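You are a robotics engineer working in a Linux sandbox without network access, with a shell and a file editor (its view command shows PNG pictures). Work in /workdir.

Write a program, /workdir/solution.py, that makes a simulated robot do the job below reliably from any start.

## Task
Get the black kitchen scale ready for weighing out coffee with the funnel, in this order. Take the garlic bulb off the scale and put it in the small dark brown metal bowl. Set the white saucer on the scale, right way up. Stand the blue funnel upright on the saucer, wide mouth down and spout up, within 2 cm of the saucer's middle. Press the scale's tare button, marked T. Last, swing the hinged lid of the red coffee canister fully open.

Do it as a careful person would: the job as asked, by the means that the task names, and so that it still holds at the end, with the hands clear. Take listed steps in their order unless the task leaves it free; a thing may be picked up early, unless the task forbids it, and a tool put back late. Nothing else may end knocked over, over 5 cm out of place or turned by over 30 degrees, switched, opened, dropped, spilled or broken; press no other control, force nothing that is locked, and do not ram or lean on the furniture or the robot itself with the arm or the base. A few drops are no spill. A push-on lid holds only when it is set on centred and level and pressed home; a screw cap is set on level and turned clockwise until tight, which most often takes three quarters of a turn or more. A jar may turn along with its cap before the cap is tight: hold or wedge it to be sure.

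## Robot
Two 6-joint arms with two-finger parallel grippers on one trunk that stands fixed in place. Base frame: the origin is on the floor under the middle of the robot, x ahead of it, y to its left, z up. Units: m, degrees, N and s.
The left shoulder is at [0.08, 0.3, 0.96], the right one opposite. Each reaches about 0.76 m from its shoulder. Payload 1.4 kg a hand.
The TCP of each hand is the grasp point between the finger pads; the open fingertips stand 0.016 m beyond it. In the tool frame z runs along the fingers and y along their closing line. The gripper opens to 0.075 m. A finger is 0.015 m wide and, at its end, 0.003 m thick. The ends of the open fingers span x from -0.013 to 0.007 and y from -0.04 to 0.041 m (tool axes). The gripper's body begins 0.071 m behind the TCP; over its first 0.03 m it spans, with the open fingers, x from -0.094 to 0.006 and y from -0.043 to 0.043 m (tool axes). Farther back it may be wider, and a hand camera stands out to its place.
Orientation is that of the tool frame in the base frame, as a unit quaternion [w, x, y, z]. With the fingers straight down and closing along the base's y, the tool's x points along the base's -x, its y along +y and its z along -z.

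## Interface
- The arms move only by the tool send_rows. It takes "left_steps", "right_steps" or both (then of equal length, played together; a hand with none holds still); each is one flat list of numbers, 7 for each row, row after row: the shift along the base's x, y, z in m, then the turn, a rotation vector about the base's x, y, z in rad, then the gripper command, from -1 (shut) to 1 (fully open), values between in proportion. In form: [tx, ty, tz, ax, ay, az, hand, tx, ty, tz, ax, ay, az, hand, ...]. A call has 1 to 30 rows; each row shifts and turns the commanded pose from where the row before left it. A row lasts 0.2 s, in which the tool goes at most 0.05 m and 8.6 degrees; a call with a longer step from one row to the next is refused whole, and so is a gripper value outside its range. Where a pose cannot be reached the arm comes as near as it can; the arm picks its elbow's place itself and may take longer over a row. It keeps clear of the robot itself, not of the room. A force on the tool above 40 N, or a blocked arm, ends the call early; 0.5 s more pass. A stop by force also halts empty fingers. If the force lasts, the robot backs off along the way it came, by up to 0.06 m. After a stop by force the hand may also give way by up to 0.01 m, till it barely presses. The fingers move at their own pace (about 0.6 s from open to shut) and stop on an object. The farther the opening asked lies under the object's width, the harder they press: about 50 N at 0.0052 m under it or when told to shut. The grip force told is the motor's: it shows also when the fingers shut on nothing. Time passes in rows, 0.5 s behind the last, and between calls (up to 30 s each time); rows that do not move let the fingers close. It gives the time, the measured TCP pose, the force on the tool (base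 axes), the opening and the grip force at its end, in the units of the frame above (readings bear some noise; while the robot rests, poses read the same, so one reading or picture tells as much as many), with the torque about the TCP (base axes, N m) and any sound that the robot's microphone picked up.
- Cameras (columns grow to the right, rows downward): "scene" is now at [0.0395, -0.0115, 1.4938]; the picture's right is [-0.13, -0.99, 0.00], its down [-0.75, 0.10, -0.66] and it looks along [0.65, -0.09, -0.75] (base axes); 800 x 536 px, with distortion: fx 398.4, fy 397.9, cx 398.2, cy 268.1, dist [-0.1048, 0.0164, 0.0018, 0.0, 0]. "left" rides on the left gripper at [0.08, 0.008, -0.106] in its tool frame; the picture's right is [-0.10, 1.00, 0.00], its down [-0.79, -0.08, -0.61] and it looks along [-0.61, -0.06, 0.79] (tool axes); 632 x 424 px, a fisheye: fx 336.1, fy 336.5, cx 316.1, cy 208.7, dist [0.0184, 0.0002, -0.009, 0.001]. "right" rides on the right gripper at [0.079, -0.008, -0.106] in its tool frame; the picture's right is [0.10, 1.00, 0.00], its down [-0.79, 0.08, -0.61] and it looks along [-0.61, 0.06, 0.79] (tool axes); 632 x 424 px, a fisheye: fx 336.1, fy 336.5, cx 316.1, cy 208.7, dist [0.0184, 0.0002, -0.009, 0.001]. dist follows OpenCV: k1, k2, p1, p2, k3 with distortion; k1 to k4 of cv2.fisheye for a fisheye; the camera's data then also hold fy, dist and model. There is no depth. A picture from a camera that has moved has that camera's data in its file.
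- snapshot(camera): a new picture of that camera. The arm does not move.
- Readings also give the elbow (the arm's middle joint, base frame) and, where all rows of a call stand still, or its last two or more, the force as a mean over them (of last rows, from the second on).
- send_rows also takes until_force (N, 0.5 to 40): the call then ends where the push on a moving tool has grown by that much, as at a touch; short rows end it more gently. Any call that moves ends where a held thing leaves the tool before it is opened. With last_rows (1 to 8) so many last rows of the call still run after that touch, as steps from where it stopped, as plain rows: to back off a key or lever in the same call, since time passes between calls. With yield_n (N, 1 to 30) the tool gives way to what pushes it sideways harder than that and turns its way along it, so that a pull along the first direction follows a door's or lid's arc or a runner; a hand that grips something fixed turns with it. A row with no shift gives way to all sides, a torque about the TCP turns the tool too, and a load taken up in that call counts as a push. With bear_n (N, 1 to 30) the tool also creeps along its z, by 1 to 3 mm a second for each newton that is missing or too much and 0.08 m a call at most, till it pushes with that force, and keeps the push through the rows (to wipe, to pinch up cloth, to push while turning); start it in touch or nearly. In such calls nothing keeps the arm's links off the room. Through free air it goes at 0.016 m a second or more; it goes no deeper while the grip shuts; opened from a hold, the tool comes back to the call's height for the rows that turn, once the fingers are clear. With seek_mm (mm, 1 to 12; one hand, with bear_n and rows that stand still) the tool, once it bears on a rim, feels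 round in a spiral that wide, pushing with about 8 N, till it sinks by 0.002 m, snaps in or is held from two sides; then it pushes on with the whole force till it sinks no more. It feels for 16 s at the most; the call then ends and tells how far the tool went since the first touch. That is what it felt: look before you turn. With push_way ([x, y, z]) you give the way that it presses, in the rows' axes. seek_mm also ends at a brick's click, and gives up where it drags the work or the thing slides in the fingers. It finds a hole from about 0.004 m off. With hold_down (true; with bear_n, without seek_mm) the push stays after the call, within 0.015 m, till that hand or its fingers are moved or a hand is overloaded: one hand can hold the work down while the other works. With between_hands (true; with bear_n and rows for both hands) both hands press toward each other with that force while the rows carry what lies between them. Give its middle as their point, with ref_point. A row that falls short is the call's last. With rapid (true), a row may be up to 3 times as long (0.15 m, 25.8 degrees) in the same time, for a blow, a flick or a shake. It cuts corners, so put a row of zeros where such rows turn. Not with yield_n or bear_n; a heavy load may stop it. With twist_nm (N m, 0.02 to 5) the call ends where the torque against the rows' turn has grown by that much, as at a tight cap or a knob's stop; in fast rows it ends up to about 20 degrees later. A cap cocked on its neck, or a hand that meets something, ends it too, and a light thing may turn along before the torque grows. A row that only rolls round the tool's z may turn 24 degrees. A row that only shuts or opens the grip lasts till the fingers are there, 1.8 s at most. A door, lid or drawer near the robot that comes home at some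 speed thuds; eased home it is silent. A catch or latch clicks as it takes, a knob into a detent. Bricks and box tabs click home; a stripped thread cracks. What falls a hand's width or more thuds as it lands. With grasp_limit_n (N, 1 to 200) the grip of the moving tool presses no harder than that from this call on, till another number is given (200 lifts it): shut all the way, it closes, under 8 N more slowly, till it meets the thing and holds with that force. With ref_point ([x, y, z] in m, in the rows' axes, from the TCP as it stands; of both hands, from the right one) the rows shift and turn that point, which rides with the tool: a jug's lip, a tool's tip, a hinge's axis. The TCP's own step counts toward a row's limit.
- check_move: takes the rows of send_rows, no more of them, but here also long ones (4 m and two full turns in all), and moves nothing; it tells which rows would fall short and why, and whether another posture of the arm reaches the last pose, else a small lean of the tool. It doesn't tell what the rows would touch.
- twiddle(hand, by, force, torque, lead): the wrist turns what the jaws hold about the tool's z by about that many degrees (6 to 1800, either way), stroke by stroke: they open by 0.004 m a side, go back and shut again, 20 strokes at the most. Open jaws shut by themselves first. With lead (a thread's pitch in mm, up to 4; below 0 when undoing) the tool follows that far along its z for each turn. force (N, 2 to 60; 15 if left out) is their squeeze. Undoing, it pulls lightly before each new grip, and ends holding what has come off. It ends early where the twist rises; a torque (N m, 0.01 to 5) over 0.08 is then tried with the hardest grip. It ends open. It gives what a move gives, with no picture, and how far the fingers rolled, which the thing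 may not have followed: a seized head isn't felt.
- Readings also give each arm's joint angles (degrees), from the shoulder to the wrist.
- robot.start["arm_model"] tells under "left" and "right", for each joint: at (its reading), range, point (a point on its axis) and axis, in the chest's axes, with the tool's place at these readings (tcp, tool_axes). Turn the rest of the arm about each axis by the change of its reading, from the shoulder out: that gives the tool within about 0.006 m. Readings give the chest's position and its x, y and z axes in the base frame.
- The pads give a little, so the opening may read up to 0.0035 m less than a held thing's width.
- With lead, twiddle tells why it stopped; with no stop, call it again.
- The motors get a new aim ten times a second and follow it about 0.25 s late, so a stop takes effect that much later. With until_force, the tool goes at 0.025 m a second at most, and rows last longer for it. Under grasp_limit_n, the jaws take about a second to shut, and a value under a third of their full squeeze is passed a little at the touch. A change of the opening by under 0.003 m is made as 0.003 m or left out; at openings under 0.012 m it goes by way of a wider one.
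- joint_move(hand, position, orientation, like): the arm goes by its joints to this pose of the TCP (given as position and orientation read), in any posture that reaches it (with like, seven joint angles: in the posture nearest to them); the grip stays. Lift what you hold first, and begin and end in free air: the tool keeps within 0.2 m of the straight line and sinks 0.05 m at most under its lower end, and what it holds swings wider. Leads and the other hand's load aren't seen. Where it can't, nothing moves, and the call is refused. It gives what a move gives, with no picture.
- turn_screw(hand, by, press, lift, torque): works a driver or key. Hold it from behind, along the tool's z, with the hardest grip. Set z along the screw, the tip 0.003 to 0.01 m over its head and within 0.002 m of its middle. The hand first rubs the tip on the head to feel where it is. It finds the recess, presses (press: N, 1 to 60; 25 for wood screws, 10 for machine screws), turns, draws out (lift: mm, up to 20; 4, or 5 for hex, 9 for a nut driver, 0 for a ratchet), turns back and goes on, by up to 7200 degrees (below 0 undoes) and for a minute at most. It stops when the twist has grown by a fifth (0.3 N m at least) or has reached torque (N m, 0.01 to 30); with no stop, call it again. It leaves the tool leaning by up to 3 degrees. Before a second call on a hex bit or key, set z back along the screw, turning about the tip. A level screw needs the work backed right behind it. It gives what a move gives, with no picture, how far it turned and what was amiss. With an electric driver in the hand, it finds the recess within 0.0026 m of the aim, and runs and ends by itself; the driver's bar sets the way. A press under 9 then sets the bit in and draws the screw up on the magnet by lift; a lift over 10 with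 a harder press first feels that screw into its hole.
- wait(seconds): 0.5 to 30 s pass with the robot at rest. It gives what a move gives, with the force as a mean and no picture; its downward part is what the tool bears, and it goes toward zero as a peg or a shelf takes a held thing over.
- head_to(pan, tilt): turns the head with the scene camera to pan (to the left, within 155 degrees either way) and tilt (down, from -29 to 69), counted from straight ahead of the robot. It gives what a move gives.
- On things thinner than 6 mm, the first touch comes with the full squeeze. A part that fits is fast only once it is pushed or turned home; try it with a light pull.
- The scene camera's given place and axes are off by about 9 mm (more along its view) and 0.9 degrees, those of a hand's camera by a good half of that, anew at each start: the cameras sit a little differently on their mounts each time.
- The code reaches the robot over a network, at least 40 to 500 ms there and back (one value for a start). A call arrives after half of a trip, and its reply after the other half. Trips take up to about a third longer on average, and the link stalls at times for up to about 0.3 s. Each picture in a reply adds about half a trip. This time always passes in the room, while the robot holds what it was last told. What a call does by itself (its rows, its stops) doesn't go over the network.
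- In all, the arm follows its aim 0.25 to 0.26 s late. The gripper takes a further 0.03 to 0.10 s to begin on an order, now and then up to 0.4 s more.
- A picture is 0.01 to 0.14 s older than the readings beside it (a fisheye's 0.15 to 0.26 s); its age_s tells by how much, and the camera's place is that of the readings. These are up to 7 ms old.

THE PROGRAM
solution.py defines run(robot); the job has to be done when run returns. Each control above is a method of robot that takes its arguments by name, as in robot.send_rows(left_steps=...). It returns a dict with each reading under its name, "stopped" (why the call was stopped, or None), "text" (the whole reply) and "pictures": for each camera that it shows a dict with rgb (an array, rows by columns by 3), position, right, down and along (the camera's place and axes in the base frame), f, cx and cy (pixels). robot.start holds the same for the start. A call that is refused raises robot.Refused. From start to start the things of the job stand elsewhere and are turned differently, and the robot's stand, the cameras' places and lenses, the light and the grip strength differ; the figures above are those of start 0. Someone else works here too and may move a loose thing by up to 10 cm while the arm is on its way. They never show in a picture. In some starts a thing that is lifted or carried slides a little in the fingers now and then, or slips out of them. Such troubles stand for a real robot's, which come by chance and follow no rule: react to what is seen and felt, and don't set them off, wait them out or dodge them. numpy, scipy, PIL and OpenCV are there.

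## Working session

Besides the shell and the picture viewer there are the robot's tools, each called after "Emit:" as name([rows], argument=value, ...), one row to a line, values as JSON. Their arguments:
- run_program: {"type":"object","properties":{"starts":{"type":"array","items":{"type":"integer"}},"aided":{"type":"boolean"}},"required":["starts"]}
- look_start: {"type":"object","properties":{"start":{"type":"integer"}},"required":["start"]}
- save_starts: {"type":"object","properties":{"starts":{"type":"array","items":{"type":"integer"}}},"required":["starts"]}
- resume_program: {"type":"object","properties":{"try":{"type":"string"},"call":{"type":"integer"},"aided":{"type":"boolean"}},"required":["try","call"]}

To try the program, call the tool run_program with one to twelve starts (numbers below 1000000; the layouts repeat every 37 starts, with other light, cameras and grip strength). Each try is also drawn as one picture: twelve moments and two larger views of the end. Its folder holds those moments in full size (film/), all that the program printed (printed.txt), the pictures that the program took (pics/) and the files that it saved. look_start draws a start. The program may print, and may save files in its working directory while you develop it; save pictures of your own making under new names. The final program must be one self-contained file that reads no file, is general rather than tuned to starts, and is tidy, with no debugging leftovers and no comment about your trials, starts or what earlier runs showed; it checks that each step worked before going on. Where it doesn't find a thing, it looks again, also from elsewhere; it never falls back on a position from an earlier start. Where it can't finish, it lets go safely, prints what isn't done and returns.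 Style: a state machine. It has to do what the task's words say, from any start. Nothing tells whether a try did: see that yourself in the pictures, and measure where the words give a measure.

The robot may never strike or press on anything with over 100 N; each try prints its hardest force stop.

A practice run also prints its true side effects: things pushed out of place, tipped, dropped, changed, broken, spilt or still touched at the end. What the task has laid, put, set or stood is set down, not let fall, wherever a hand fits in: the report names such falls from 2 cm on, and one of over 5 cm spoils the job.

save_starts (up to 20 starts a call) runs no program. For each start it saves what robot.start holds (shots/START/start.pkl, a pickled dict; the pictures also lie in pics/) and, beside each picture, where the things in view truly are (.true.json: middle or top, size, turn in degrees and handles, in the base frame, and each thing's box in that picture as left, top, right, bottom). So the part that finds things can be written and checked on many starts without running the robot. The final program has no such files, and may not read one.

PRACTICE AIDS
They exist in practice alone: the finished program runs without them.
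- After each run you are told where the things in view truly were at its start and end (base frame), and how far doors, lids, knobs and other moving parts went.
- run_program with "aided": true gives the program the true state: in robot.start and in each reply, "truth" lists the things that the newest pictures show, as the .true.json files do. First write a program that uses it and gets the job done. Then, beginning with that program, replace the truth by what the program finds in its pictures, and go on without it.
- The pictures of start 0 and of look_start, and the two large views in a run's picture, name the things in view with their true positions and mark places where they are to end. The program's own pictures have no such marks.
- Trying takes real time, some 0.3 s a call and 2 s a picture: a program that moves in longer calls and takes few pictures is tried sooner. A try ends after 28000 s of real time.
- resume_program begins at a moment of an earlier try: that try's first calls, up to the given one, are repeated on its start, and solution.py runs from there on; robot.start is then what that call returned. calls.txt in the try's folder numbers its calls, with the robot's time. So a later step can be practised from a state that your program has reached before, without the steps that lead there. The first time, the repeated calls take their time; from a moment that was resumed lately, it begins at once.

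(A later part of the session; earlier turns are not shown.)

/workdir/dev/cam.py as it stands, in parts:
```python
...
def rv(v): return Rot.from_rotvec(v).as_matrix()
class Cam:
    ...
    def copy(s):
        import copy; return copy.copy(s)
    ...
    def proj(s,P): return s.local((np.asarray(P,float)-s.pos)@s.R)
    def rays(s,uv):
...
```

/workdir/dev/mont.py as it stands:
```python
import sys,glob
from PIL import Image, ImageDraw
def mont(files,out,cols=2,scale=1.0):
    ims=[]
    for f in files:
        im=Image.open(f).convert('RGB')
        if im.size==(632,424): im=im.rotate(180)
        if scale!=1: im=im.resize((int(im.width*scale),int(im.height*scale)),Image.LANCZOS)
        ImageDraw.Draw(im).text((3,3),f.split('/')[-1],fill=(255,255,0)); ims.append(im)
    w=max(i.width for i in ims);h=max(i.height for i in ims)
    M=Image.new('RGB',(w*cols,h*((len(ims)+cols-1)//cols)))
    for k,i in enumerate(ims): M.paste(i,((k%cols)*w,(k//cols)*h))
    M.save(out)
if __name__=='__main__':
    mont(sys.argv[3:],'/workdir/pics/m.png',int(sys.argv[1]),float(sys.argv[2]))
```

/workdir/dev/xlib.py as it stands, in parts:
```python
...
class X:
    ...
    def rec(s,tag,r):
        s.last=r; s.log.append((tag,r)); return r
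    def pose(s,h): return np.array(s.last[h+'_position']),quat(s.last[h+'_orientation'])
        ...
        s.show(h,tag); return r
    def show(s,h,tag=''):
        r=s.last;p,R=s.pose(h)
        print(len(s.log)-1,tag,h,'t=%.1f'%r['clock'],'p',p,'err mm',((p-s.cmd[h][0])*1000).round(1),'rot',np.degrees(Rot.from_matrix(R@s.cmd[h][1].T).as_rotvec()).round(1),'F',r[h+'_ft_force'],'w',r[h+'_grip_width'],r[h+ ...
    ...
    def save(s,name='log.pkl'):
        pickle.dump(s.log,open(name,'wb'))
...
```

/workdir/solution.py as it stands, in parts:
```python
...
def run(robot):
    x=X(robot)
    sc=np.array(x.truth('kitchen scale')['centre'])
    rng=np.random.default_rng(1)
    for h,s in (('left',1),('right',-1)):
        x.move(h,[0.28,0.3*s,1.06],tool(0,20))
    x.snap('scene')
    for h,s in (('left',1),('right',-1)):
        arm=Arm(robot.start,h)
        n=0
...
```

Emit:
run_program(starts=[0,1,4], aided=true)

```text
start 0: the program crashed; ended at 3 s after 3 calls; force stops 0; side effects: none; picture: runs/004_start0/film.png
truly, at the start (base frame, m): garlic middle [0.637, 0.076, 0.936], turned -56.0 degrees; copper bowl middle [0.524, -0.221, 0.93], turned 85.0 degrees; saucer middle [0.51, 0.262, 0.911], turned -78.0 degrees; kitchen scale pan top [0.648, 0.05, 0.918], turned -90.0 degrees; funnel middle [0.729, -0.134, 0.962], turned -90.0 degrees; kitchen scale tare button middle [0.544, -0.005, 0.919], slid to -0.0 (shut 0.0, open 0.002); coffee canister lid middle [0.708, 0.25, 0.989], turned to -0.0 degrees (shut 0.0, open 105.0); silicone pot grip middle [0.4, -0.492, 1.051], turned -90.0 degrees; silicone pot grip middle [0.4, -0.575, 1.051], turned -90.0 degrees; oven function knob middle [0.441, -0.527, 1.18], turned to 0.0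 degrees (shut 0.0, open 120.0); printed tea towel middle [0.4, -0.682, 0.968], its own corners [[0.39, -0.624, 0.824], [0.395, -0.733, 0.823], [0.403, -0.736, 0.862], [0.409, -0.625, 0.859]], 6% lying open; coffee canister middle [0.71, 0.25, 0.942], turned -90.0 degrees; kitchen scale middle [0.63, 0.05, 0.909], turned -90.0 degrees; matches box middle [0.73, -0.29, 0.915], turned -90.0 degrees; oven door middle [0.458, -0.697, 0.888], turned to -0.0 degrees (shut 0.0, open 88.0); front right gas knob middle [0.61, 0.6, 0.919], turned to 0.0 degrees (shut 0.0, open 180.0)
truly, at the end (base frame, m): garlic middle [0.637, 0.076, 0.936], turned -56.0 degrees; copper bowl middle [0.524, -0.221, 0.93], turned 85.0 degrees; saucer middle [0.51, 0.262, 0.911], turned -78.0 degrees; kitchen scale pan top [0.648, 0.05, 0.918], turned -90.0 degrees; funnel middle [0.729, -0.134, 0.962], turned -90.0 degrees; kitchen scale tare button middle [0.544, -0.005, 0.919], slid to -0.0 (shut 0.0, open 0.002); coffee canister lid middle [0.708, 0.25, 0.989], turned to -0.0 degrees (shut 0.0, open 105.0); silicone pot grip middle [0.4, -0.492, 1.051], turned -90.0 degrees; silicone pot grip middle [0.4, -0.575, 1.051], turned -90.0 degrees; oven function knob middle [0.441, -0.527, 1.18], turned to 0.0 degrees (shut 0.0, open 120.0); printed tea towel middle [0.4, -0.682, 0.968], its own corners [[0.39, -0.624, 0.824], [0.395, -0.733, 0.823], [0.403, -0.736, 0.862], [0.409, -0.625, 0.859]], 6% lying open; strainer middle [0.65, -0.373, 1.291], turned -90.0 degrees
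truly, parts that move: kitchen scale tare button slides from 0 (shut) to 2 (open) mm: -0 at the start, -0 to -0 on the way, -0 at the end; coffee canister lid turns from 0 (shut) to 105 (open) degrees: -0 at the start, -0 to -0 on the way, -0 at the end; oven function knob turns from 0 (shut) to 120 (open) degrees: 0 at the start, 0 to 0 on the way, 0 at the end; oven door turns from 0 (shut) to 88 (open) degrees: -0 at the start, -0 to -0 on the way, -0 at the end; front right gas knob turns from 0 (shut) to 180 (open) degrees: 0 at the start, 0 to 0 on the way, 0 at the end; utensil unit top drawer slides from 0 (shut) to 430 (open) mm: 0 at the start, 0 to 0 on the way, 0 at the end
1  left t=1.6 p [0.2802 0.2993 1.0565] err mm [ 0.2 -0.7 -3.5] rot [-0.3  0.5 -0.3] F [-2.7, 0.8, -4.7] w 0.075 0.0  []
2  right t=3.4 p [ 0.2802 -0.3008  1.0569] err mm [ 0.2 -0.8 -3.1] rot [-0.5  0.5  0. ] F [1.8, 0.6, 1.3] w 0.075 0.0  []
Traceback (most recent call last):
  File "solution.py", line 21, in run
    p0,R0=x.cmd[h]; a=Rot.from_matrix(R@R0.T).as_rotvec(); q=np.array(x.last[h+'_joint angles']); ok=True
                                                                      ~~~~~~^^^^^^^^^^^^^^^^^^^
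KeyError: 'left_joint angles'

start 1: the program crashed; ended at 4 s after 3 calls; force stops 0; side effects: none; picture: runs/004_start1/film.png
truly, at the start (base frame, m): garlic middle [0.638, -0.026, 0.936], turned 109.0 degrees; copper bowl middle [0.505, -0.315, 0.93], turned -76.0 degrees; saucer middle [0.48, 0.245, 0.911], turned -112.0 degrees; kitchen scale pan top [0.598, 0.0, 0.918], turned -90.0 degrees; funnel middle [0.674, -0.181, 0.962], turned -90.0 degrees; kitchen scale tare button middle [0.494, -0.055, 0.919], slid to -0.0 (shut 0.0, open 0.002); coffee canister lid middle [0.658, 0.2, 0.989], turned to -0.0 degrees (shut 0.0, open 105.0); silicone pot grip middle [0.35, -0.542, 1.051], turned -90.0 degrees; front right gas knob middle [0.56, 0.55, 0.919], turned to 0.0 degrees (shut 0.0, open 180.0); coffee canister middle [0.66, 0.2, 0.942], turned -90.0 degrees; silicone pot grip middle [0.35, -0.626, 1.051], turned -90.0 degrees; matches box middle [0.68, -0.34, 0.915], turned -90.0 degrees; utensil unit top drawer middle [0.644, -0.215, 0.719], slid to 0.0 (shut 0.0, open 0.43); back right gas knob middle [0.56, 0.613, 0.919], turned to 0.0 degrees (shut 0.0, open 180.0); kitchen scale middle [0.58, 0.0, 0.909], turned -90.0 degrees; oven function knob middle [0.391, -0.577, 1.18], turned to 0.0 degrees (shut 0.0, open 120.0)
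truly, at the end (base frame, m): garlic middle [0.638, -0.026, 0.936], turned 109.0 degrees; copper bowl middle [0.505, -0.315, 0.93], turned -76.0 degrees; saucer middle [0.48, 0.245, 0.911], turned -112.0 degrees; kitchen scale pan top [0.598, 0.0, 0.918], turned -90.0 degrees; funnel middle [0.674, -0.181, 0.962], turned -90.0 degrees; kitchen scale tare button middle [0.494, -0.055, 0.919], slid to -0.0 (shut 0.0, open 0.002); coffee canister lid middle [0.658, 0.2, 0.989], turned to -0.0 degrees (shut 0.0, open 105.0); silicone pot grip middle [0.35, -0.542, 1.051], turned -90.0 degrees; oven function knob middle [0.391, -0.577, 1.18], turned to 0.0 degrees (shut 0.0, open 120.0); silicone pot grip middle [0.35, -0.626, 1.051], turned -90.0 degrees; strainer middle [0.6, -0.423, 1.291], turned -90.0 degrees; front right gas knob middle [0.56, 0.55, 0.919], turned to 0.0 degrees (shut 0.0, open 180.0); coffee canister middle [0.66, 0.2, 0.942], turned -90.0 degrees; matches box middle [0.68, -0.34, 0.915], turned -90.0 degrees; back right gas knob middle [0.56, 0.613, 0.919], turned to 0.0 degrees (shut 0.0, open 180.0); kitchen scale middle [0.58, 0.0, 0.909], turned -90.0 degrees
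truly, parts that move: kitchen scale tare button slides from 0 (shut) to 2 (open) mm: -0 at the start, -0 to -0 on the way, -0 at the end; coffee canister lid turns from 0 (shut) to 105 (open) degrees: -0 at the start, -0 to -0 on the way, -0 at the end; front right gas knob turns from 0 (shut) to 180 (open) degrees: 0 at the start, 0 to 0 on the way, 0 at the end; utensil unit top drawer slides from 0 (shut) to 430 (open) mm: 0 at the start, 0 to 0 on the way, 0 at the end; back right gas knob turns from 0 (shut) to 180 (open) degrees: 0 at the start, 0 to 0 on the way, 0 at the end; oven function knob turns from 0 (shut) to 120 (open) degrees: 0 at the start, 0 to 0 on the way, 0 at the end
1  left t=1.7 p [0.2802 0.3005 1.0567] err mm [ 0.2  0.5 -3.3] rot [0.1 0.7 0.1] F [-1.9, 0.9, -5.0] w 0.0751 0.0  []
2  right t=3.5 p [ 0.279  -0.2986  1.0553] err mm [-1.   1.4 -4.7] rot [-0.1  0.3  0.3] F [-0.3, -1.6, -3.9] w 0.0751 0.0  []
Traceback (most recent call last):
  File "solution.py", line 21, in run
    p0,R0=x.cmd[h]; a=Rot.from_matrix(R@R0.T).as_rotvec(); q=np.array(x.last[h+'_joint angles']); ok=True
                                                                      ~~~~~~^^^^^^^^^^^^^^^^^^^
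KeyError: 'left_joint angles'

start 4: the program crashed; ended at 3 s after 3 calls; force stops 0; side effects: none; picture: runs/004_start4/film.png
truly, at the start (base frame, m): garlic middle [0.559, 0.024, 0.936], turned -76.0 degrees; copper bowl middle [0.501, -0.187, 0.93], turned 1.0 degrees; saucer middle [0.526, 0.243, 0.911], turned 99.0 degrees; kitchen scale pan top [0.598, 0.05, 0.918], turned -90.0 degrees; funnel middle [0.623, -0.161, 0.962], turned -90.0 degrees; kitchen scale tare button middle [0.494, -0.005, 0.919], slid to -0.0 (shut 0.0, open 0.002); coffee canister lid middle [0.658, 0.25, 0.989], turned to -0.0 degrees (shut 0.0, open 105.0); silicone pot grip middle [0.35, -0.492, 1.051], turned -90.0 degrees; silicone pot grip middle [0.35, -0.575, 1.051], turned -90.0 degrees; coffee canister middle [0.66, 0.25, 0.942], turned -90.0 degrees; kitchen scale middle [0.58, 0.05, 0.909], turned -90.0 degrees; matches box middle [0.68, -0.29, 0.915], turned -90.0 degrees; oven function knob middle [0.391, -0.527, 1.18], turned to 0.0 degrees (shut 0.0, open 120.0); printed tea towel middle [0.35, -0.682, 0.968], its own corners [[0.34, -0.624, 0.824], [0.345, -0.733, 0.823], [0.353, -0.736, 0.862], [0.359, -0.625, 0.859]], 6% lying open; front right gas knob middle [0.56, 0.6, 0.919], turned to 0.0 degrees (shut 0.0, open 180.0); utensil unit top drawer middle [0.644, -0.165, 0.719], slid to 0.0 (shut 0.0, open 0.43)
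truly, at the end (base frame, m): garlic middle [0.559, 0.024, 0.936], turned -76.0 degrees; copper bowl middle [0.501, -0.187, 0.93], turned 1.0 degrees; saucer middle [0.526, 0.243, 0.911], turned 99.0 degrees; kitchen scale pan top [0.598, 0.05, 0.918], turned -90.0 degrees; funnel middle [0.623, -0.161, 0.962], turned -90.0 degrees; kitchen scale tare button middle [0.494, -0.005, 0.919], slid to -0.0 (shut 0.0, open 0.002); coffee canister lid middle [0.658, 0.25, 0.989], turned to -0.0 degrees (shut 0.0, open 105.0); silicone pot grip middle [0.35, -0.492, 1.051], turned -90.0 degrees; oven function knob middle [0.391, -0.527, 1.18], turned to 0.0 degrees (shut 0.0, open 120.0); silicone pot grip middle [0.35, -0.575, 1.051], turned -90.0 degrees; strainer middle [0.6, -0.373, 1.291], turned -90.0 degrees; printed tea towel middle [0.35, -0.682, 0.968], its own corners [[0.34, -0.624, 0.824], [0.345, -0.733, 0.823], [0.353, -0.736, 0.862], [0.359, -0.625, 0.859]], 6% lying open; coffee canister middle [0.66, 0.25, 0.942], turned -90.0 degrees; kitchen scale middle [0.58, 0.05, 0.909], turned -90.0 degrees; matches box middle [0.68, -0.29, 0.915], turned -90.0 degrees; front right gas knob middle [0.56, 0.6, 0.919], turned to 0.0 degrees (shut 0.0, open 180.0)
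truly, parts that move: kitchen scale tare button slides from 0 (shut) to 2 (open) mm: -0 at the start, -0 to -0 on the way, -0 at the end; coffee canister lid turns from 0 (shut) to 105 (open) degrees: -0 at the start, -0 to -0 on the way, -0 at the end; oven function knob turns from 0 (shut) to 120 (open) degrees: 0 at the start, 0 to 0 on the way, 0 at the end; front right gas knob turns from 0 (shut) to 180 (open) degrees: 0 at the start, 0 to 0 on the way, 0 at the end; utensil unit top drawer slides from 0 (shut) to 430 (open) mm: 0 at the start, 0 to 0 on the way, 0 at the end; oven door turns from 0 (shut) to 88 (open) degrees: -0 at the start, -0 to -0 on the way, -0 at the end
1  left t=1.7 p [0.2805 0.2997 1.0569] err mm [ 0.5 -0.3 -3.1] rot [-0.1  0.5 -0.1] F [1.6, -0.4, 0.2] w 0.075 0.0  []
2  right t=3.3 p [ 0.2792 -0.3012  1.0568] err mm [-0.8 -1.2 -3.2] rot [-0.2  0.5  0.1] F [-1.8, -0.8, -4.2] w 0.075 0.0  []
Traceback (most recent call last):
  File "solution.py", line 21, in run
    p0,R0=x.cmd[h]; a=Rot.from_matrix(R@R0.T).as_rotvec(); q=np.array(x.last[h+'_joint angles']); ok=True
                                                                      ~~~~~~^^^^^^^^^^^^^^^^^^^
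KeyError: 'left_joint angles'
```

```bash
cd /workdir && sed -i "s/        s.last=r; s.log.append((tag,r)); return r/        s.last=r if 'clock' in r else s.last; s.log.append((tag,{**s.last,**r})); return r/; s/    def show(s,h,tag=''):/    def show(s,h,tag=''):\n        if getattr(s,'quiet',0): return/" dev/xlib.py && sed -i 's/    x=X(robot)/    x=X(robot); x.quiet=1/' solution.py
```

```text
(no output)
```

Emit:
run_program(starts=[0,1], aided=true)

```text
start 0: the program ran to its end; ended at 107 s after 93 calls; force stops 0; side effects: none; picture: runs/005_start0/film.png
truly, at the start (base frame, m): garlic middle [0.637, 0.076, 0.936], turned -56.0 degrees; copper bowl middle [0.524, -0.221, 0.93], turned 85.0 degrees; saucer middle [0.51, 0.262, 0.911], turned -78.0 degrees; kitchen scale pan top [0.648, 0.05, 0.918], turned -90.0 degrees; funnel middle [0.729, -0.134, 0.962], turned -90.0 degrees; kitchen scale tare button middle [0.544, -0.005, 0.919], slid to -0.0 (shut 0.0, open 0.002); coffee canister lid middle [0.708, 0.25, 0.989], turned to -0.0 degrees (shut 0.0, open 105.0); silicone pot grip middle [0.4, -0.492, 1.051], turned -90.0 degrees; silicone pot grip middle [0.4, -0.575, 1.051], turned -90.0 degrees; oven function knob middle [0.441, -0.527, 1.18], turned to 0.0 degrees (shut 0.0, open 120.0); printed tea towel middle [0.4, -0.682, 0.968], its own corners [[0.39, -0.624, 0.824], [0.395, -0.733, 0.823], [0.403, -0.736, 0.862], [0.409, -0.625, 0.859]], 6% lying open; coffee canister middle [0.71, 0.25, 0.942], turned -90.0 degrees; kitchen scale middle [0.63, 0.05, 0.909], turned -90.0 degrees; matches box middle [0.73, -0.29, 0.915], turned -90.0 degrees; oven door middle [0.458, -0.697, 0.888], turned to -0.0 degrees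 (shut 0.0, open 88.0); front right gas knob middle [0.61, 0.6, 0.919], turned to 0.0 degrees (shut 0.0, open 180.0)
truly, at the end (base frame, m): garlic middle [0.637, 0.076, 0.936], turned -56.0 degrees; copper bowl middle [0.524, -0.221, 0.93], turned 85.0 degrees; saucer middle [0.51, 0.262, 0.911], turned -78.0 degrees; kitchen scale pan top [0.648, 0.05, 0.918], turned -90.0 degrees; funnel middle [0.729, -0.134, 0.962], turned -90.0 degrees; kitchen scale tare button middle [0.544, -0.005, 0.919], slid to -0.0 (shut 0.0, open 0.002); coffee canister lid middle [0.708, 0.25, 0.989], turned to -0.0 degrees (shut 0.0, open 105.0); silicone pot grip middle [0.4, -0.492, 1.051], turned -90.0 degrees; silicone pot grip middle [0.4, -0.575, 1.051], turned -90.0 degrees; oven function knob middle [0.441, -0.527, 1.18], turned to 0.0 degrees (shut 0.0, open 120.0); printed tea towel middle [0.4, -0.682, 0.968], its own corners [[0.39, -0.624, 0.824], [0.395, -0.733, 0.823], [0.403, -0.736, 0.862], [0.409, -0.625, 0.859]], 6% lying open; strainer middle [0.65, -0.373, 1.291], turned -90.0 degrees; coffee canister middle [0.71, 0.25, 0.942], turned -90.0 degrees
truly, parts that move: kitchen scale tare button slides from 0 (shut) to 2 (open) mm: -0 at the start, -0 to -0 on the way, -0 at the end; coffee canister lid turns from 0 (shut) to 105 (open) degrees: -0 at the start, -0 to -0 on the way, -0 at the end; oven function knob turns from 0 (shut) to 120 (open) degrees: 0 at the start, 0 to 0 on the way, 0 at the end; oven door turns from 0 (shut) to 88 (open) degrees: -0 at the start, -0 to -0 on the way, -0 at the end; front right gas knob turns from 0 (shut) to 180 (open) degrees: 0 at the start, 0 to 0 on the way, 0 at the end; utensil unit top drawer slides from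 0 (shut) to 430 (open) mm: 0 at the start, 0 to 0 on the way, 0 at the end; back right gas knob turns from 0 (shut) to 180 (open) degrees: 0 at the start, 0 to 0 on the way, 0 at the end

start 1: the program ran to its end; ended at 133 s after 93 calls; force stops 0; side effects: none; picture: runs/005_start1/film.png
truly, at the start (base frame, m): garlic middle [0.638, -0.026, 0.936], turned 109.0 degrees; copper bowl middle [0.505, -0.315, 0.93], turned -76.0 degrees; saucer middle [0.48, 0.245, 0.911], turned -112.0 degrees; kitchen scale pan top [0.598, 0.0, 0.918], turned -90.0 degrees; funnel middle [0.674, -0.181, 0.962], turned -90.0 degrees; kitchen scale tare button middle [0.494, -0.055, 0.919], slid to -0.0 (shut 0.0, open 0.002); coffee canister lid middle [0.658, 0.2, 0.989], turned to -0.0 degrees (shut 0.0, open 105.0); silicone pot grip middle [0.35, -0.542, 1.051], turned -90.0 degrees; front right gas knob middle [0.56, 0.55, 0.919], turned to 0.0 degrees (shut 0.0, open 180.0); coffee canister middle [0.66, 0.2, 0.942], turned -90.0 degrees; silicone pot grip middle [0.35, -0.626, 1.051], turned -90.0 degrees; matches box middle [0.68, -0.34, 0.915], turned -90.0 degrees; utensil unit top drawer middle [0.644, -0.215, 0.719], slid to 0.0 (shut 0.0, open 0.43); back right gas knob middle [0.56, 0.613, 0.919], turned to 0.0 degrees (shut 0.0, open 180.0); kitchen scale middle [0.58, 0.0, 0.909], turned -90.0 degrees; oven function knob middle [0.391, -0.577, 1.18], turned to 0.0 degrees (shut 0.0, open 120.0)
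truly, at the end (base frame, m): garlic middle [0.638, -0.026, 0.936], turned 109.0 degrees; copper bowl middle [0.505, -0.315, 0.93], turned -76.0 degrees; saucer middle [0.48, 0.245, 0.911], turned -112.0 degrees; kitchen scale pan top [0.598, 0.0, 0.918], turned -90.0 degrees; funnel middle [0.674, -0.181, 0.962], turned -90.0 degrees; kitchen scale tare button middle [0.494, -0.055, 0.919], slid to -0.0 (shut 0.0, open 0.002); coffee canister lid middle [0.658, 0.2, 0.989], turned to -0.0 degrees (shut 0.0, open 105.0); silicone pot grip middle [0.35, -0.542, 1.051], turned -90.0 degrees; oven function knob middle [0.391, -0.577, 1.18], turned to 0.0 degrees (shut 0.0, open 120.0); silicone pot grip middle [0.35, -0.626, 1.051], turned -90.0 degrees; strainer middle [0.6, -0.423, 1.291], turned -90.0 degrees; front right gas knob middle [0.56, 0.55, 0.919], turned to 0.0 degrees (shut 0.0, open 180.0); coffee canister middle [0.66, 0.2, 0.942], turned -90.0 degrees; matches box middle [0.68, -0.34, 0.915], turned -90.0 degrees; back right gas knob middle [0.56, 0.613, 0.919], turned to 0.0 degrees (shut 0.0, open 180.0); kitchen scale middle [0.58, 0.0, 0.909], turned -90.0 degrees
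truly, parts that move: kitchen scale tare button slides from 0 (shut) to 2 (open) mm: -0 at the start, -0 to -0 on the way, -0 at the end; coffee canister lid turns from 0 (shut) to 105 (open) degrees: -0 at the start, -0 to -0 on the way, -0 at the end; front right gas knob turns from 0 (shut) to 180 (open) degrees: 0 at the start, 0 to 0 on the way, 0 at the end; utensil unit top drawer slides from 0 (shut) to 430 (open) mm: 0 at the start, 0 to 0 on the way, 0 at the end; back right gas knob turns from 0 (shut) to 180 (open) degrees: 0 at the start, 0 to 0 on the way, 0 at the end; oven function knob turns from 0 (shut) to 120 (open) degrees: 0 at the start, 0 to 0 on the way, 0 at the end; kettle whistle turns from 0 (shut) to 70 (open) degrees: -0 at the start, -0 to -0 on the way, -0 at the end
```

```bash
cd /workdir; python3 dev/mont.py 4 0.6 $(ls runs/005_start1/pics/*_left.png | sed -n 2,13p) $(ls runs/005_start1/pics/*_right.png | sed -n 2,13p)
```

```text
(no output)
```

View /workdir/pics/m.png

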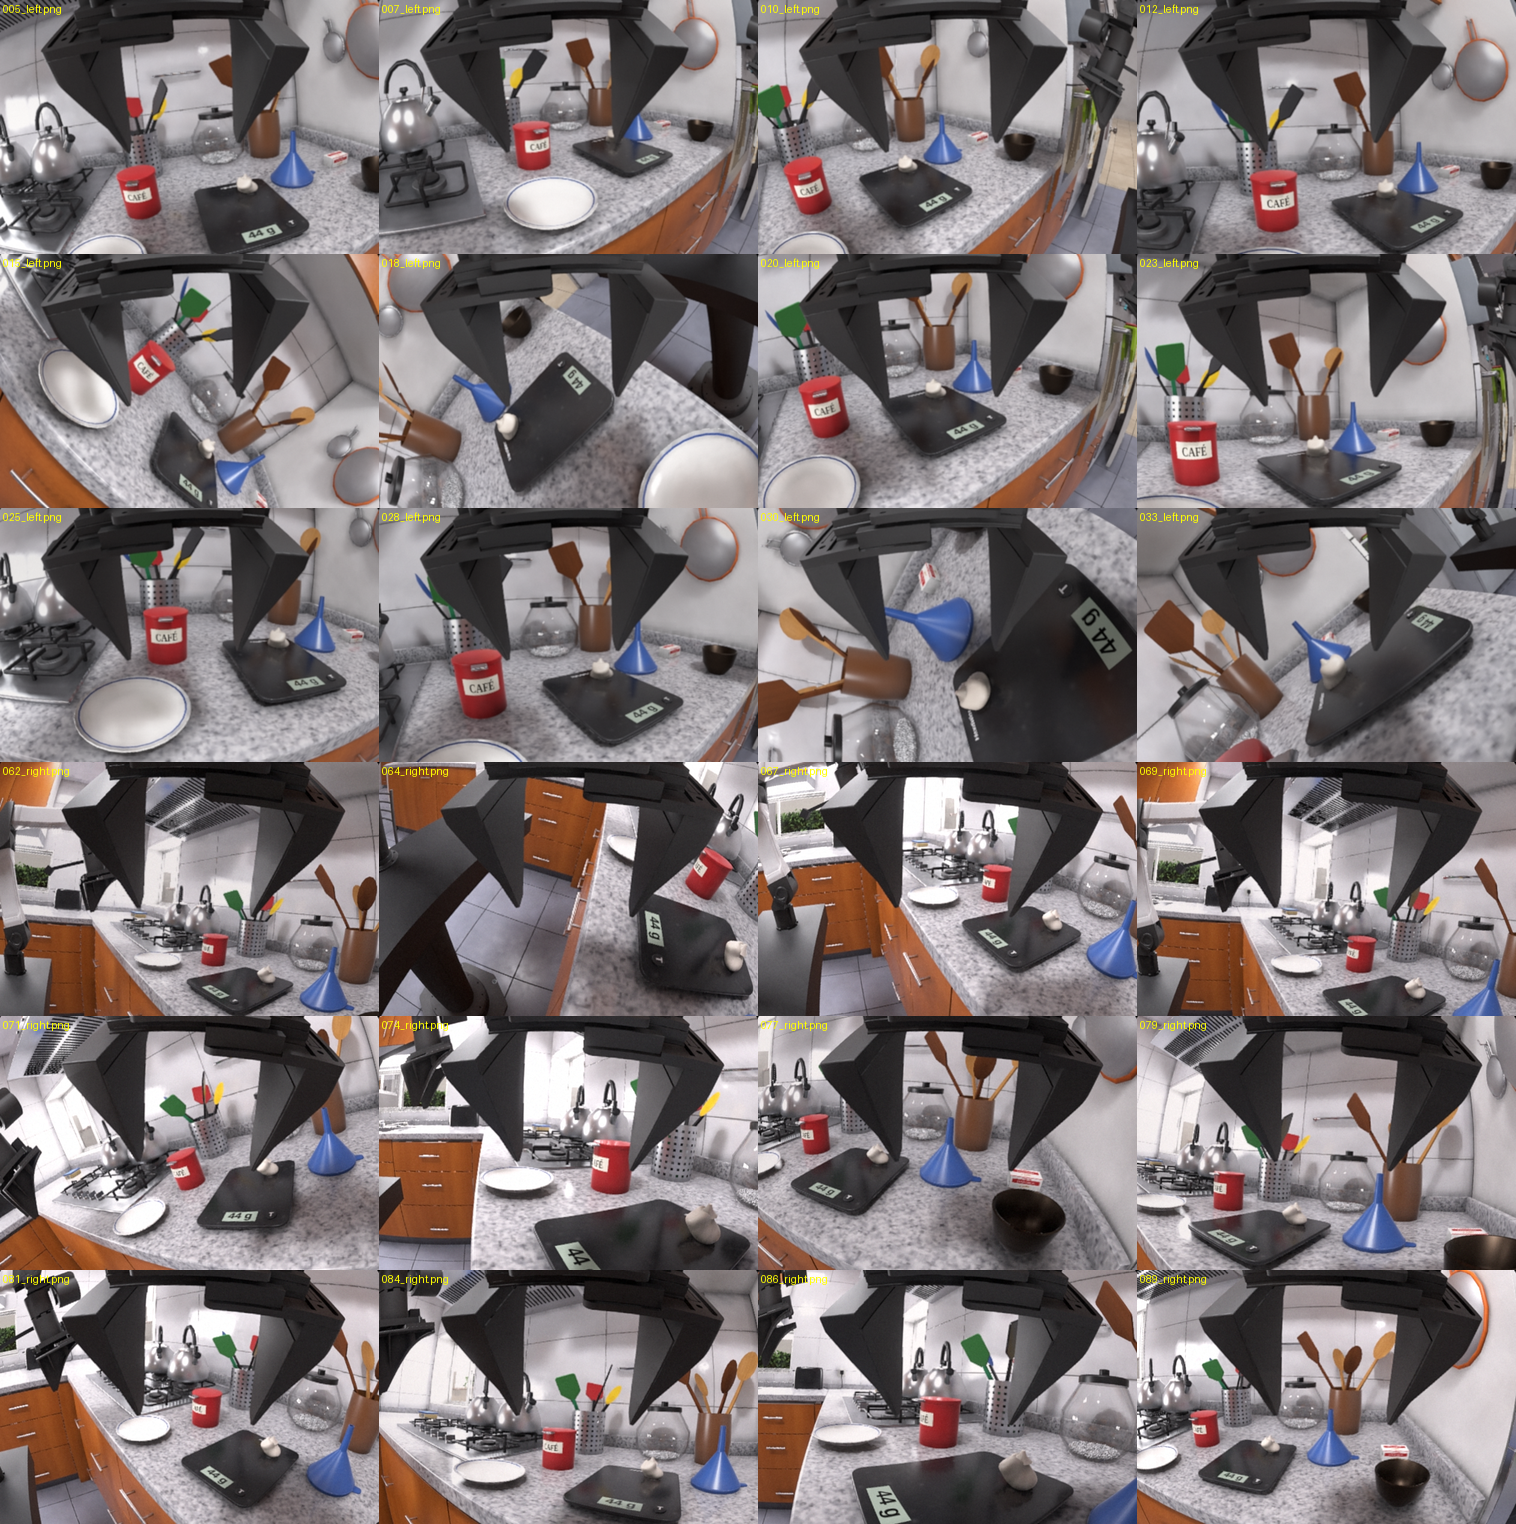

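```bash
cd /workdir; python3 -c "
from PIL import Image
def c(f,b,s): 
    im=Image.open('runs/005_start1/pics/'+f).rotate(180).crop(b); return im.resize((int(im.width*s),int(im.height*s)),Image.BICUBIC)
M=Image.new('RGB',(1500,1100))
M.paste(c('023_left.png',(30,250,180,400),3.3),(0,0))
M.paste(c('086_right.png',(240,190,390,340),3.3),(500,0))
M.paste(c('079_right.png',(330,250,490,410),3.1),(1000,0))
M.paste(c('074_right.png',(150,230,330,320),4),(0,500))
M.paste(c('023_left.png',(190,270,460,424),2.8),(730,500))
M.paste(c('023_left.png',(450,260,540,330),3.4),(0,860))
M.paste(c('084_right.png',(100,300,250,370),3.4),(310,860))
M.save('pics/m.png')"
```

```text
(no output)
```

View /workdir/pics/m.png

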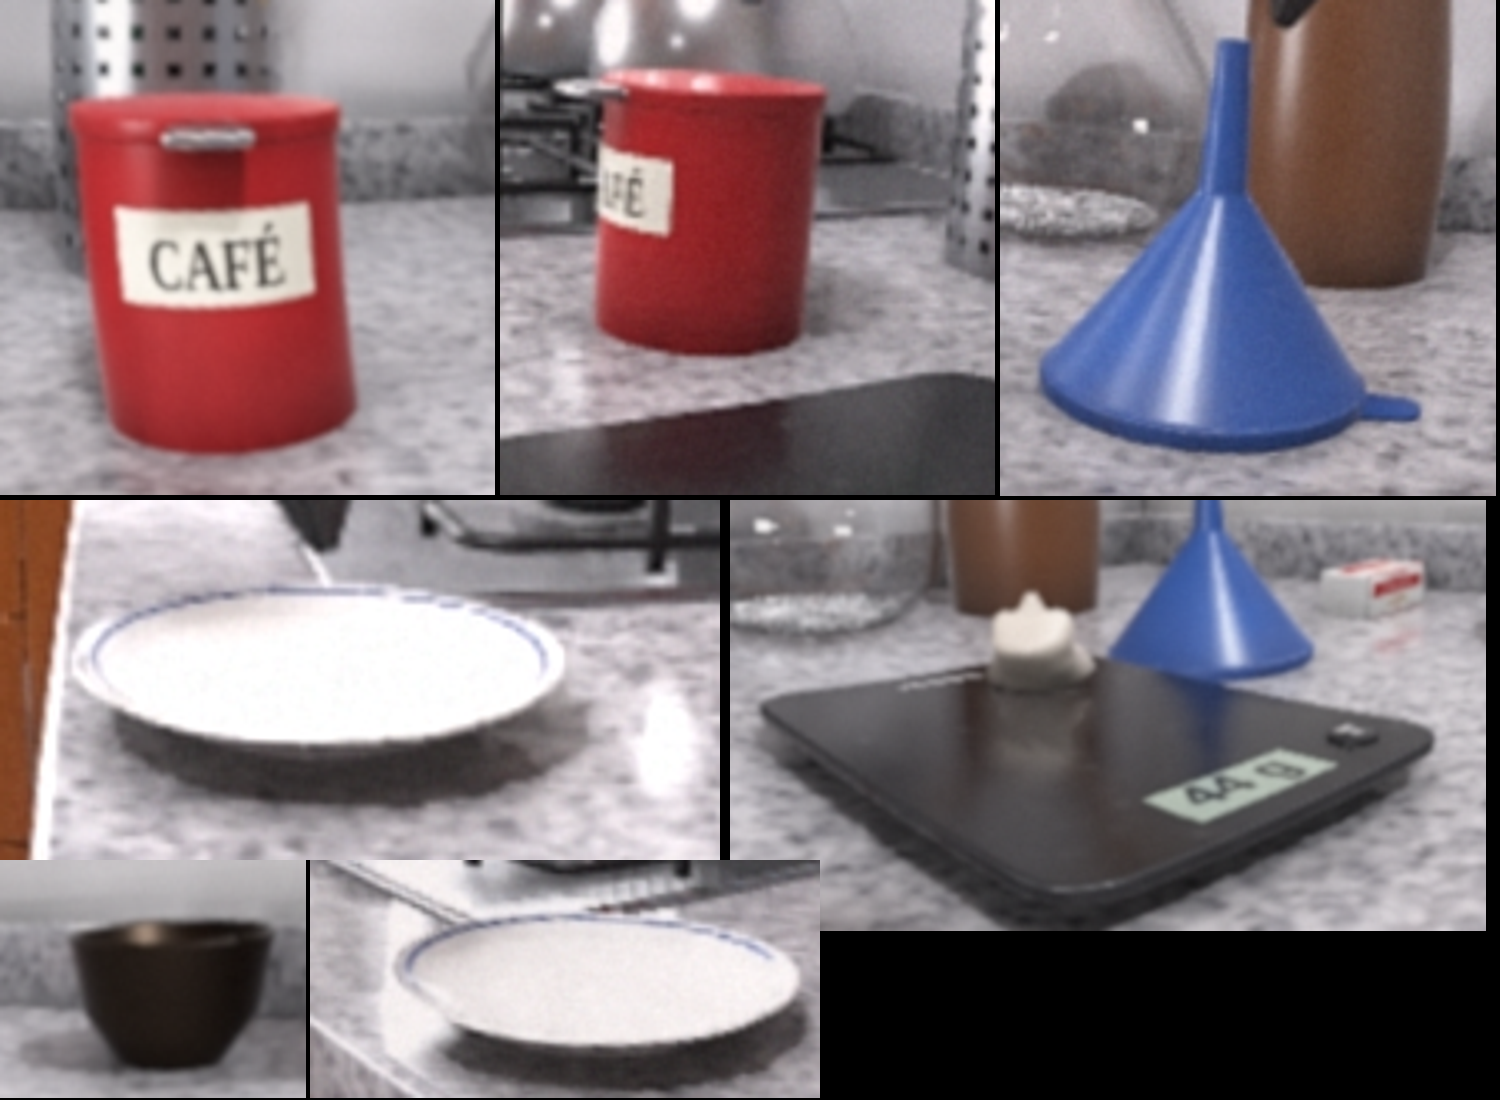

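```bash
cd /workdir/dev; cat > fit.py <<'E'
import numpy as np, cv2, pickle
from cam import *
from scipy.ndimage import map_coordinates
from scipy.optimize import least_squares
np.set_printoptions(precision=4,suppress=True,linewidth=170)
SH=dict(can_r=0.04,can_z0=0.0,lid_r=0.042,lid_z=0.092,lid_z0=0.085,fun_r=0.0575,fun_h=0.004,neck_r=0.008,neck_z=0.075,tip_r=0.005,tip_z=0.125,
  dx=-0.086,dy=0.0,dw=0.062,dh=0.025,sw=0.17,sl=0.22,cr=0.018,ring_r=0.064,ring_z=0.019,bowl_r=0.049,bowl_z=0.06,rim_r=0.07,rim_z=0.021)
def circ(r,z,n=72):
    a=np.arange(n)*2*np.pi/n; return np.c_[r*np.cos(a),r*np.sin(a),np.full(n,z)]
def rrect(l,w,r,z,cx=0,cy=0):
    o=[]
    for k,(sx,sy) in enumerate([(1,1),(-1,1),(-1,-1),(1,-1)]):
        a=np.linspace(0,np.pi/2,7)+k*np.pi/2
        o.append(np.c_[cx+sx*(l/2-r)+r*np.cos(a),cy+sy*(w/2-r)+r*np.sin(a),np.full(7,z)])
    return np.vstack(o)
def pieces(S):
    return [('can','red',np.vstack([circ(S['can_r'],S['can_z0']),circ(S['can_r'],0.085)])),
      ('can','red',np.vstack([circ(S['lid_r'],S['lid_z0']),circ(S['lid_r'],S['lid_z'])])),
      ('funnel','blue',np.vstack([circ(S['fun_r'],0),circ(S['fun_r'],S['fun_h']),circ(S['neck_r'],S['neck_z'])])),
      ('funnel','blue',np.vstack([circ(S['neck_r'],S['neck_z']),circ(S['tip_r'],S['tip_z'])])),
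      ('scale','pale',rrect(S['dh'],S['dw'],1e-4,0.018,S['dx'],S['dy'])),
      ('scale','dark',rrect(S['sl'],S['sw'],S['cr'],0.018)),
      ('saucer','ring',circ(S['ring_r'],S['ring_z'])),
      ('bowl','dark',circ(S['bowl_r'],S['bowl_z']))]
def cues(rgb):
    f=cv2.GaussianBlur(rgb.astype(np.float32),(0,0),0.7); R,G,B=f[...,0],f[...,1],f[...,2]
    return dict(red=R-(G+B)/2,blue=B-R,pale=G,dark=-G,ring=R)
def outline(cam,P,step=5):
    d=P-cam.pos; w=d.mean(0); w/=np.linalg.norm(w); u=np.cross(w,[0.01,0.02,1]); u/=np.linalg.norm(u); v=np.cross(w,u)
    z=d@w
    if z.min()<0.01 or (w@cam.R[:,2])<0.2: return None
    q=np.c_[d@u/z,d@v/z]*cam.f[0]
    h=cv2.convexHull(q.astype(np.float32),returnPoints=False).ravel(); h=np.r_[h,h[0]]
    s=np.r_[0,np.cumsum(np.linalg.norm(np.diff(q[h],axis=0),axis=1))]
    t=np.arange(0,s[-1],step); i=np.clip(np.searchsorted(s,t,'right')-1,0,len(h)-2); a=(t-s[i])/np.maximum(s[i+1]-s[i],1e-9)
    A,B=h[i],h[i+1]; X=P[A]*(1-a[:,None])+P[B]*a[:,None]; T=P[B]-P[A]; T/=np.linalg.norm(T,axis=1,keepdims=True)+1e-12
    uv=cam.proj(X); tt=cam.proj(X+1e-4*T)-uv; n=np.c_[tt[:,1],-tt[:,0]]; n/=np.linalg.norm(n,axis=1,keepdims=True)+1e-12
    if np.sum(n*(uv-uv.mean(0)))<0: n=-n
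    return A,B,a,X,uv,n
def inside(poly,uv,m):
    poly=poly.astype(np.float32)
    return np.array([cv2.pointPolygonTest(poly,(float(p[0]),float(p[1])),True)>-m for p in uv])
def measure(cam,C,pos,S,rad,mask=None):
    pcs=pieces(S); outs=[outline(cam,P+pos[o]) if o in pos else None for o,c,P in pcs]; res=[]
    H,W=cam.rgb.shape[:2]
    for k,((o,c,P),out) in enumerate(zip(pcs,outs)):
        if out is None: continue
        A,B,a,X,uv,n=out
        ok=(uv[:,0]>3)&(uv[:,0]<W-4)&(uv[:,1]>3)&(uv[:,1]<H-4)
        if mask is not None: ok&=~mask[np.clip(uv[:,1].astype(int),0,H-1),np.clip(uv[:,0].astype(int),0,W-1)]
        for j,o2 in enumerate(outs):
            if j==k or o2 is None: continue
            if (pcs[j][0]==o and o!='scale') or (pcs[j][0] in('can','funnel') and pcs[j][0]!=o and np.linalg.norm(pos[pcs[j][0]]-cam.pos)<np.linalg.norm(pos[o]-cam.pos)):
                ok&=~inside(o2[4],uv,0.7)
        if c=='dark': ok&=np.sum((cam.proj(X-[0,0,0.01])-uv)*n,1)<(0.0 if o=='scale' else 0.3)
        t=np.arange(-rad-2,rad+2.01,0.5)
        g=uv[:,None]+n[:,None]*t[None,:,None]; tan=np.c_[-n[:,1],n[:,0]][:,None]
        pr=sum(map_coordinates(C[c],[(g+tan*e)[...,1],(g+tan*e)[...,0]],order=1,mode='nearest') for e in(-1,0,1))/3
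        if c=='ring': sc=np.minimum(pr[:,:-8],pr[:,8:])*0.3+(pr[:,:-8]+pr[:,8:])*0.35-pr[:,4:-4]; thr=8
        else: sc=pr[:,2:-6]-pr[:,6:-2]; thr=20
        i=np.argmax(sc,1); ok&=(i>0)&(i<sc.shape[1]-1); i=np.clip(i,1,sc.shape[1]-2); r=np.arange(len(i))
        y0,y1,y2=sc[r,i-1],sc[r,i],sc[r,i+1]; ok&=y1>thr
        d=t[4:-4][i]+0.25*(y0-y2)/np.minimum(y0-2*y1+y2,-1e-6)
        if ok.sum()>2: res.append((k,o,A[ok],B[ok],a[ok],(uv+n*d[:,None])[ok],n[ok]))
    return res
def resid(cam,ms,pos,pcs):
    r=[]
    for k,o,A,B,a,uv,n in ms:
        P=pcs[k][2]; X=P[A]*(1-a[:,None])+P[B]*a[:,None]+pos[o]
        r.append(np.sum((cam.proj(X)-uv)*n,1))
    return np.concatenate(r) if r else np.zeros(0)
def moved(cam,x):
    c=cam.copy(); c.pos=cam.pos+x[:3]; c.R=rv(x[3:])@cam.R; return c
def coarse(cam,pos,S):
    f=cam.rgb.astype(np.float32)+8; R,G,B=f[...,0],f[...,1],f[...,2]
    M={'red':((R>1.8*G)&(B>0.85*G)),'blue':(B>1.6*R)&(B>60),'pale':(G>R*1.02)&(G>B*1.03)&(G>110)&(R>0.8*G),'dark':(f.max(-1)<80)}
    H,W=R.shape; pad=60; tot=0
    for c in M:
        T=np.zeros((H,W),np.float32)
        for o,cc,P in pieces(S):
            if cc==c and o in pos:
                out=outline(cam,P+pos[o])
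                if out is not None: cv2.fillPoly(T,[np.clip(out[4],-2000,2000).astype(np.int32)],1)
        if T.sum()<20: continue
        I=cv2.copyMakeBorder(M[c].astype(np.float32),pad,pad,pad,pad,cv2.BORDER_CONSTANT,value=0.3)
        tot=tot+cv2.matchTemplate(I,T,cv2.TM_CCORR)/T.sum()
    iy,ix=np.unravel_index(np.argmax(tot),tot.shape)
    a=cam.rays(cam.c+[ix-pad,iy-pad]); b=cam.rays(cam.c)
    return moved(cam,np.r_[0,0,0,np.cross(a,b)])
def locate(cam0,pos,S,mask=None,init=None):
    C=cues(cam0.rgb); cam=coarse(cam0,pos,S) if init is None else init; pcs=pieces(S)
    for rad,fs in [(20,6),(14,4),(9,2),(6,1),(3,.6),(3,.6)]:
        ms=measure(cam,C,pos,S,rad,mask)
        def f(x):
            c=moved(cam,x); return np.r_[resid(c,ms,pos,pcs),(c.pos-cam0.pos)/0.03*fs]
        x=least_squares(f,np.zeros(6),loss='cauchy',f_scale=fs,x_scale=0.01).x; cam=moved(cam,x)
    return cam,ms,resid(cam,ms,pos,pcs)
NAMES={'can':'coffee canister','funnel':'funnel','scale':'kitchen scale','saucer':'saucer','bowl':'copper bowl'}
def truepos(t):
    t={o['name']:o for o in t}
    return {k:np.r_[t[v]['centre'][:2],0.9] for k,v in NAMES.items()}
def draw(cam,ms,pos,S,k=2):
    im=cv2.resize(cam.rgb,None,fx=k,fy=k,interpolation=cv2.INTER_CUBIC)
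    for o,c,P in pieces(S):
        out=outline(cam,P+pos[o],3) if o in pos else None
        if out is not None:
            for p in out[4]: cv2.circle(im,tuple(np.clip((p*k+(k-1)/2)*8,-1e5,1e5).astype(int).tolist()),6,(255,255,0),-1,cv2.LINE_AA,3)
    for m in ms:
        for p in m[5]: cv2.circle(im,tuple(((p*k+(k-1)/2)*8).astype(int).tolist()),8,(0,255,0),-1,cv2.LINE_AA,3)
    return im[::-1,::-1] if cam.fish else im
E
cat > t2.py <<'E'
from fit import *
from kin import quat
import sys
out={}
for run in ('005_start0','005_start1'):
  log=pickle.load(open(f'../runs/{run}/log.pkl','rb')); pos=truepos(log[0][1]['truth']); pos['funnel'][1]+=0.0
  for h in ('left','right'):
    L=[r for tag,r in log if tag=='snap' and h in r['pictures']]
    mask=np.max([r['pictures'][h]['rgb'].max(-1) for r in L],0); mask=np.percentile([r['pictures'][h]['rgb'].max(-1) for r in L],70,axis=0)<95; mask[:140]=False
    mask=cv2.dilate(mask.astype(np.uint8),np.ones((7,7)))>0
    for i,r in enumerate(L):
        c0=Cam(r['pictures'][h]); c,ms,res=locate(c0,pos,SH,mask)
        out[run,h,i]=(c0,c,mask,pos,{k:v for k,v in r.items() if k not in('pictures','truth')})
        if i<3: print(run,h,i,len(res),np.median(abs(res)).round(2),((c.pos-c0.pos)*1000).round(1),np.degrees(Rot.from_matrix(c.R@c0.R.T).as_rotvec()).round(1))
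        if (run,h,i) in [('005_start1','right',6),('005_start1','left',6)]: cv2.imwrite(f'../pics/{h}.png',draw(c,ms,pos,SH)[300:,:,::-1])
pickle.dump(out,open('loc.pkl','wb'))
cv2.imwrite('../pics/m.png',np.vstack([cv2.imread('../pics/left.png'),cv2.imread('../pics/right.png')]))
E
time python3 t2.py
```

```text
005_start0 left 0 197 0.33 [  3.    7.8 -11.3] [ 2.2  1.5 -0.8]
005_start0 left 1 213 0.24 [ 3.5 -4.5 -9.9] [ 0.6  1.2 -0.5]
005_start0 left 2 177 0.25 [ 3.4  2.  -9. ] [ 1.6  1.  -0.6]
005_start0 right 0 228 0.48 [-10.2   8.8   2.7] [ 2.6  1.7 -3.3]
005_start0 right 1 123 0.33 [-12.9   6.2   6. ] [ 3.5  0.8 -2.7]
005_start0 right 2 153 0.52 [-19.9  -3.1  11.4] [ 2.7  2.8 -2.7]
005_start1 left 0 187 0.34 [-5.  -4.6 -5.9] [-2.7 -0.   1.6]
005_start1 left 1 184 0.2 [-7.6 -7.  -5.9] [-2.8 -0.   2.2]
005_start1 left 2 195 0.44 [-11.7  -3.1  -5.2] [-2.3  0.9  1.8]
005_start1 right 0 163 0.44 [-11.5  -3.7  15.4] [ 1.7 -0.9  1.9]
005_start1 right 1 123 0.27 [-10.    7.7  -6.2] [2.2 0.2 0.5]
005_start1 right 2 166 0.36 [-8.3 -2.3 11.4] [2.6 0.8 1.8]
real	0m15.037s
user	0m14.573s
sys	0m0.568s
```

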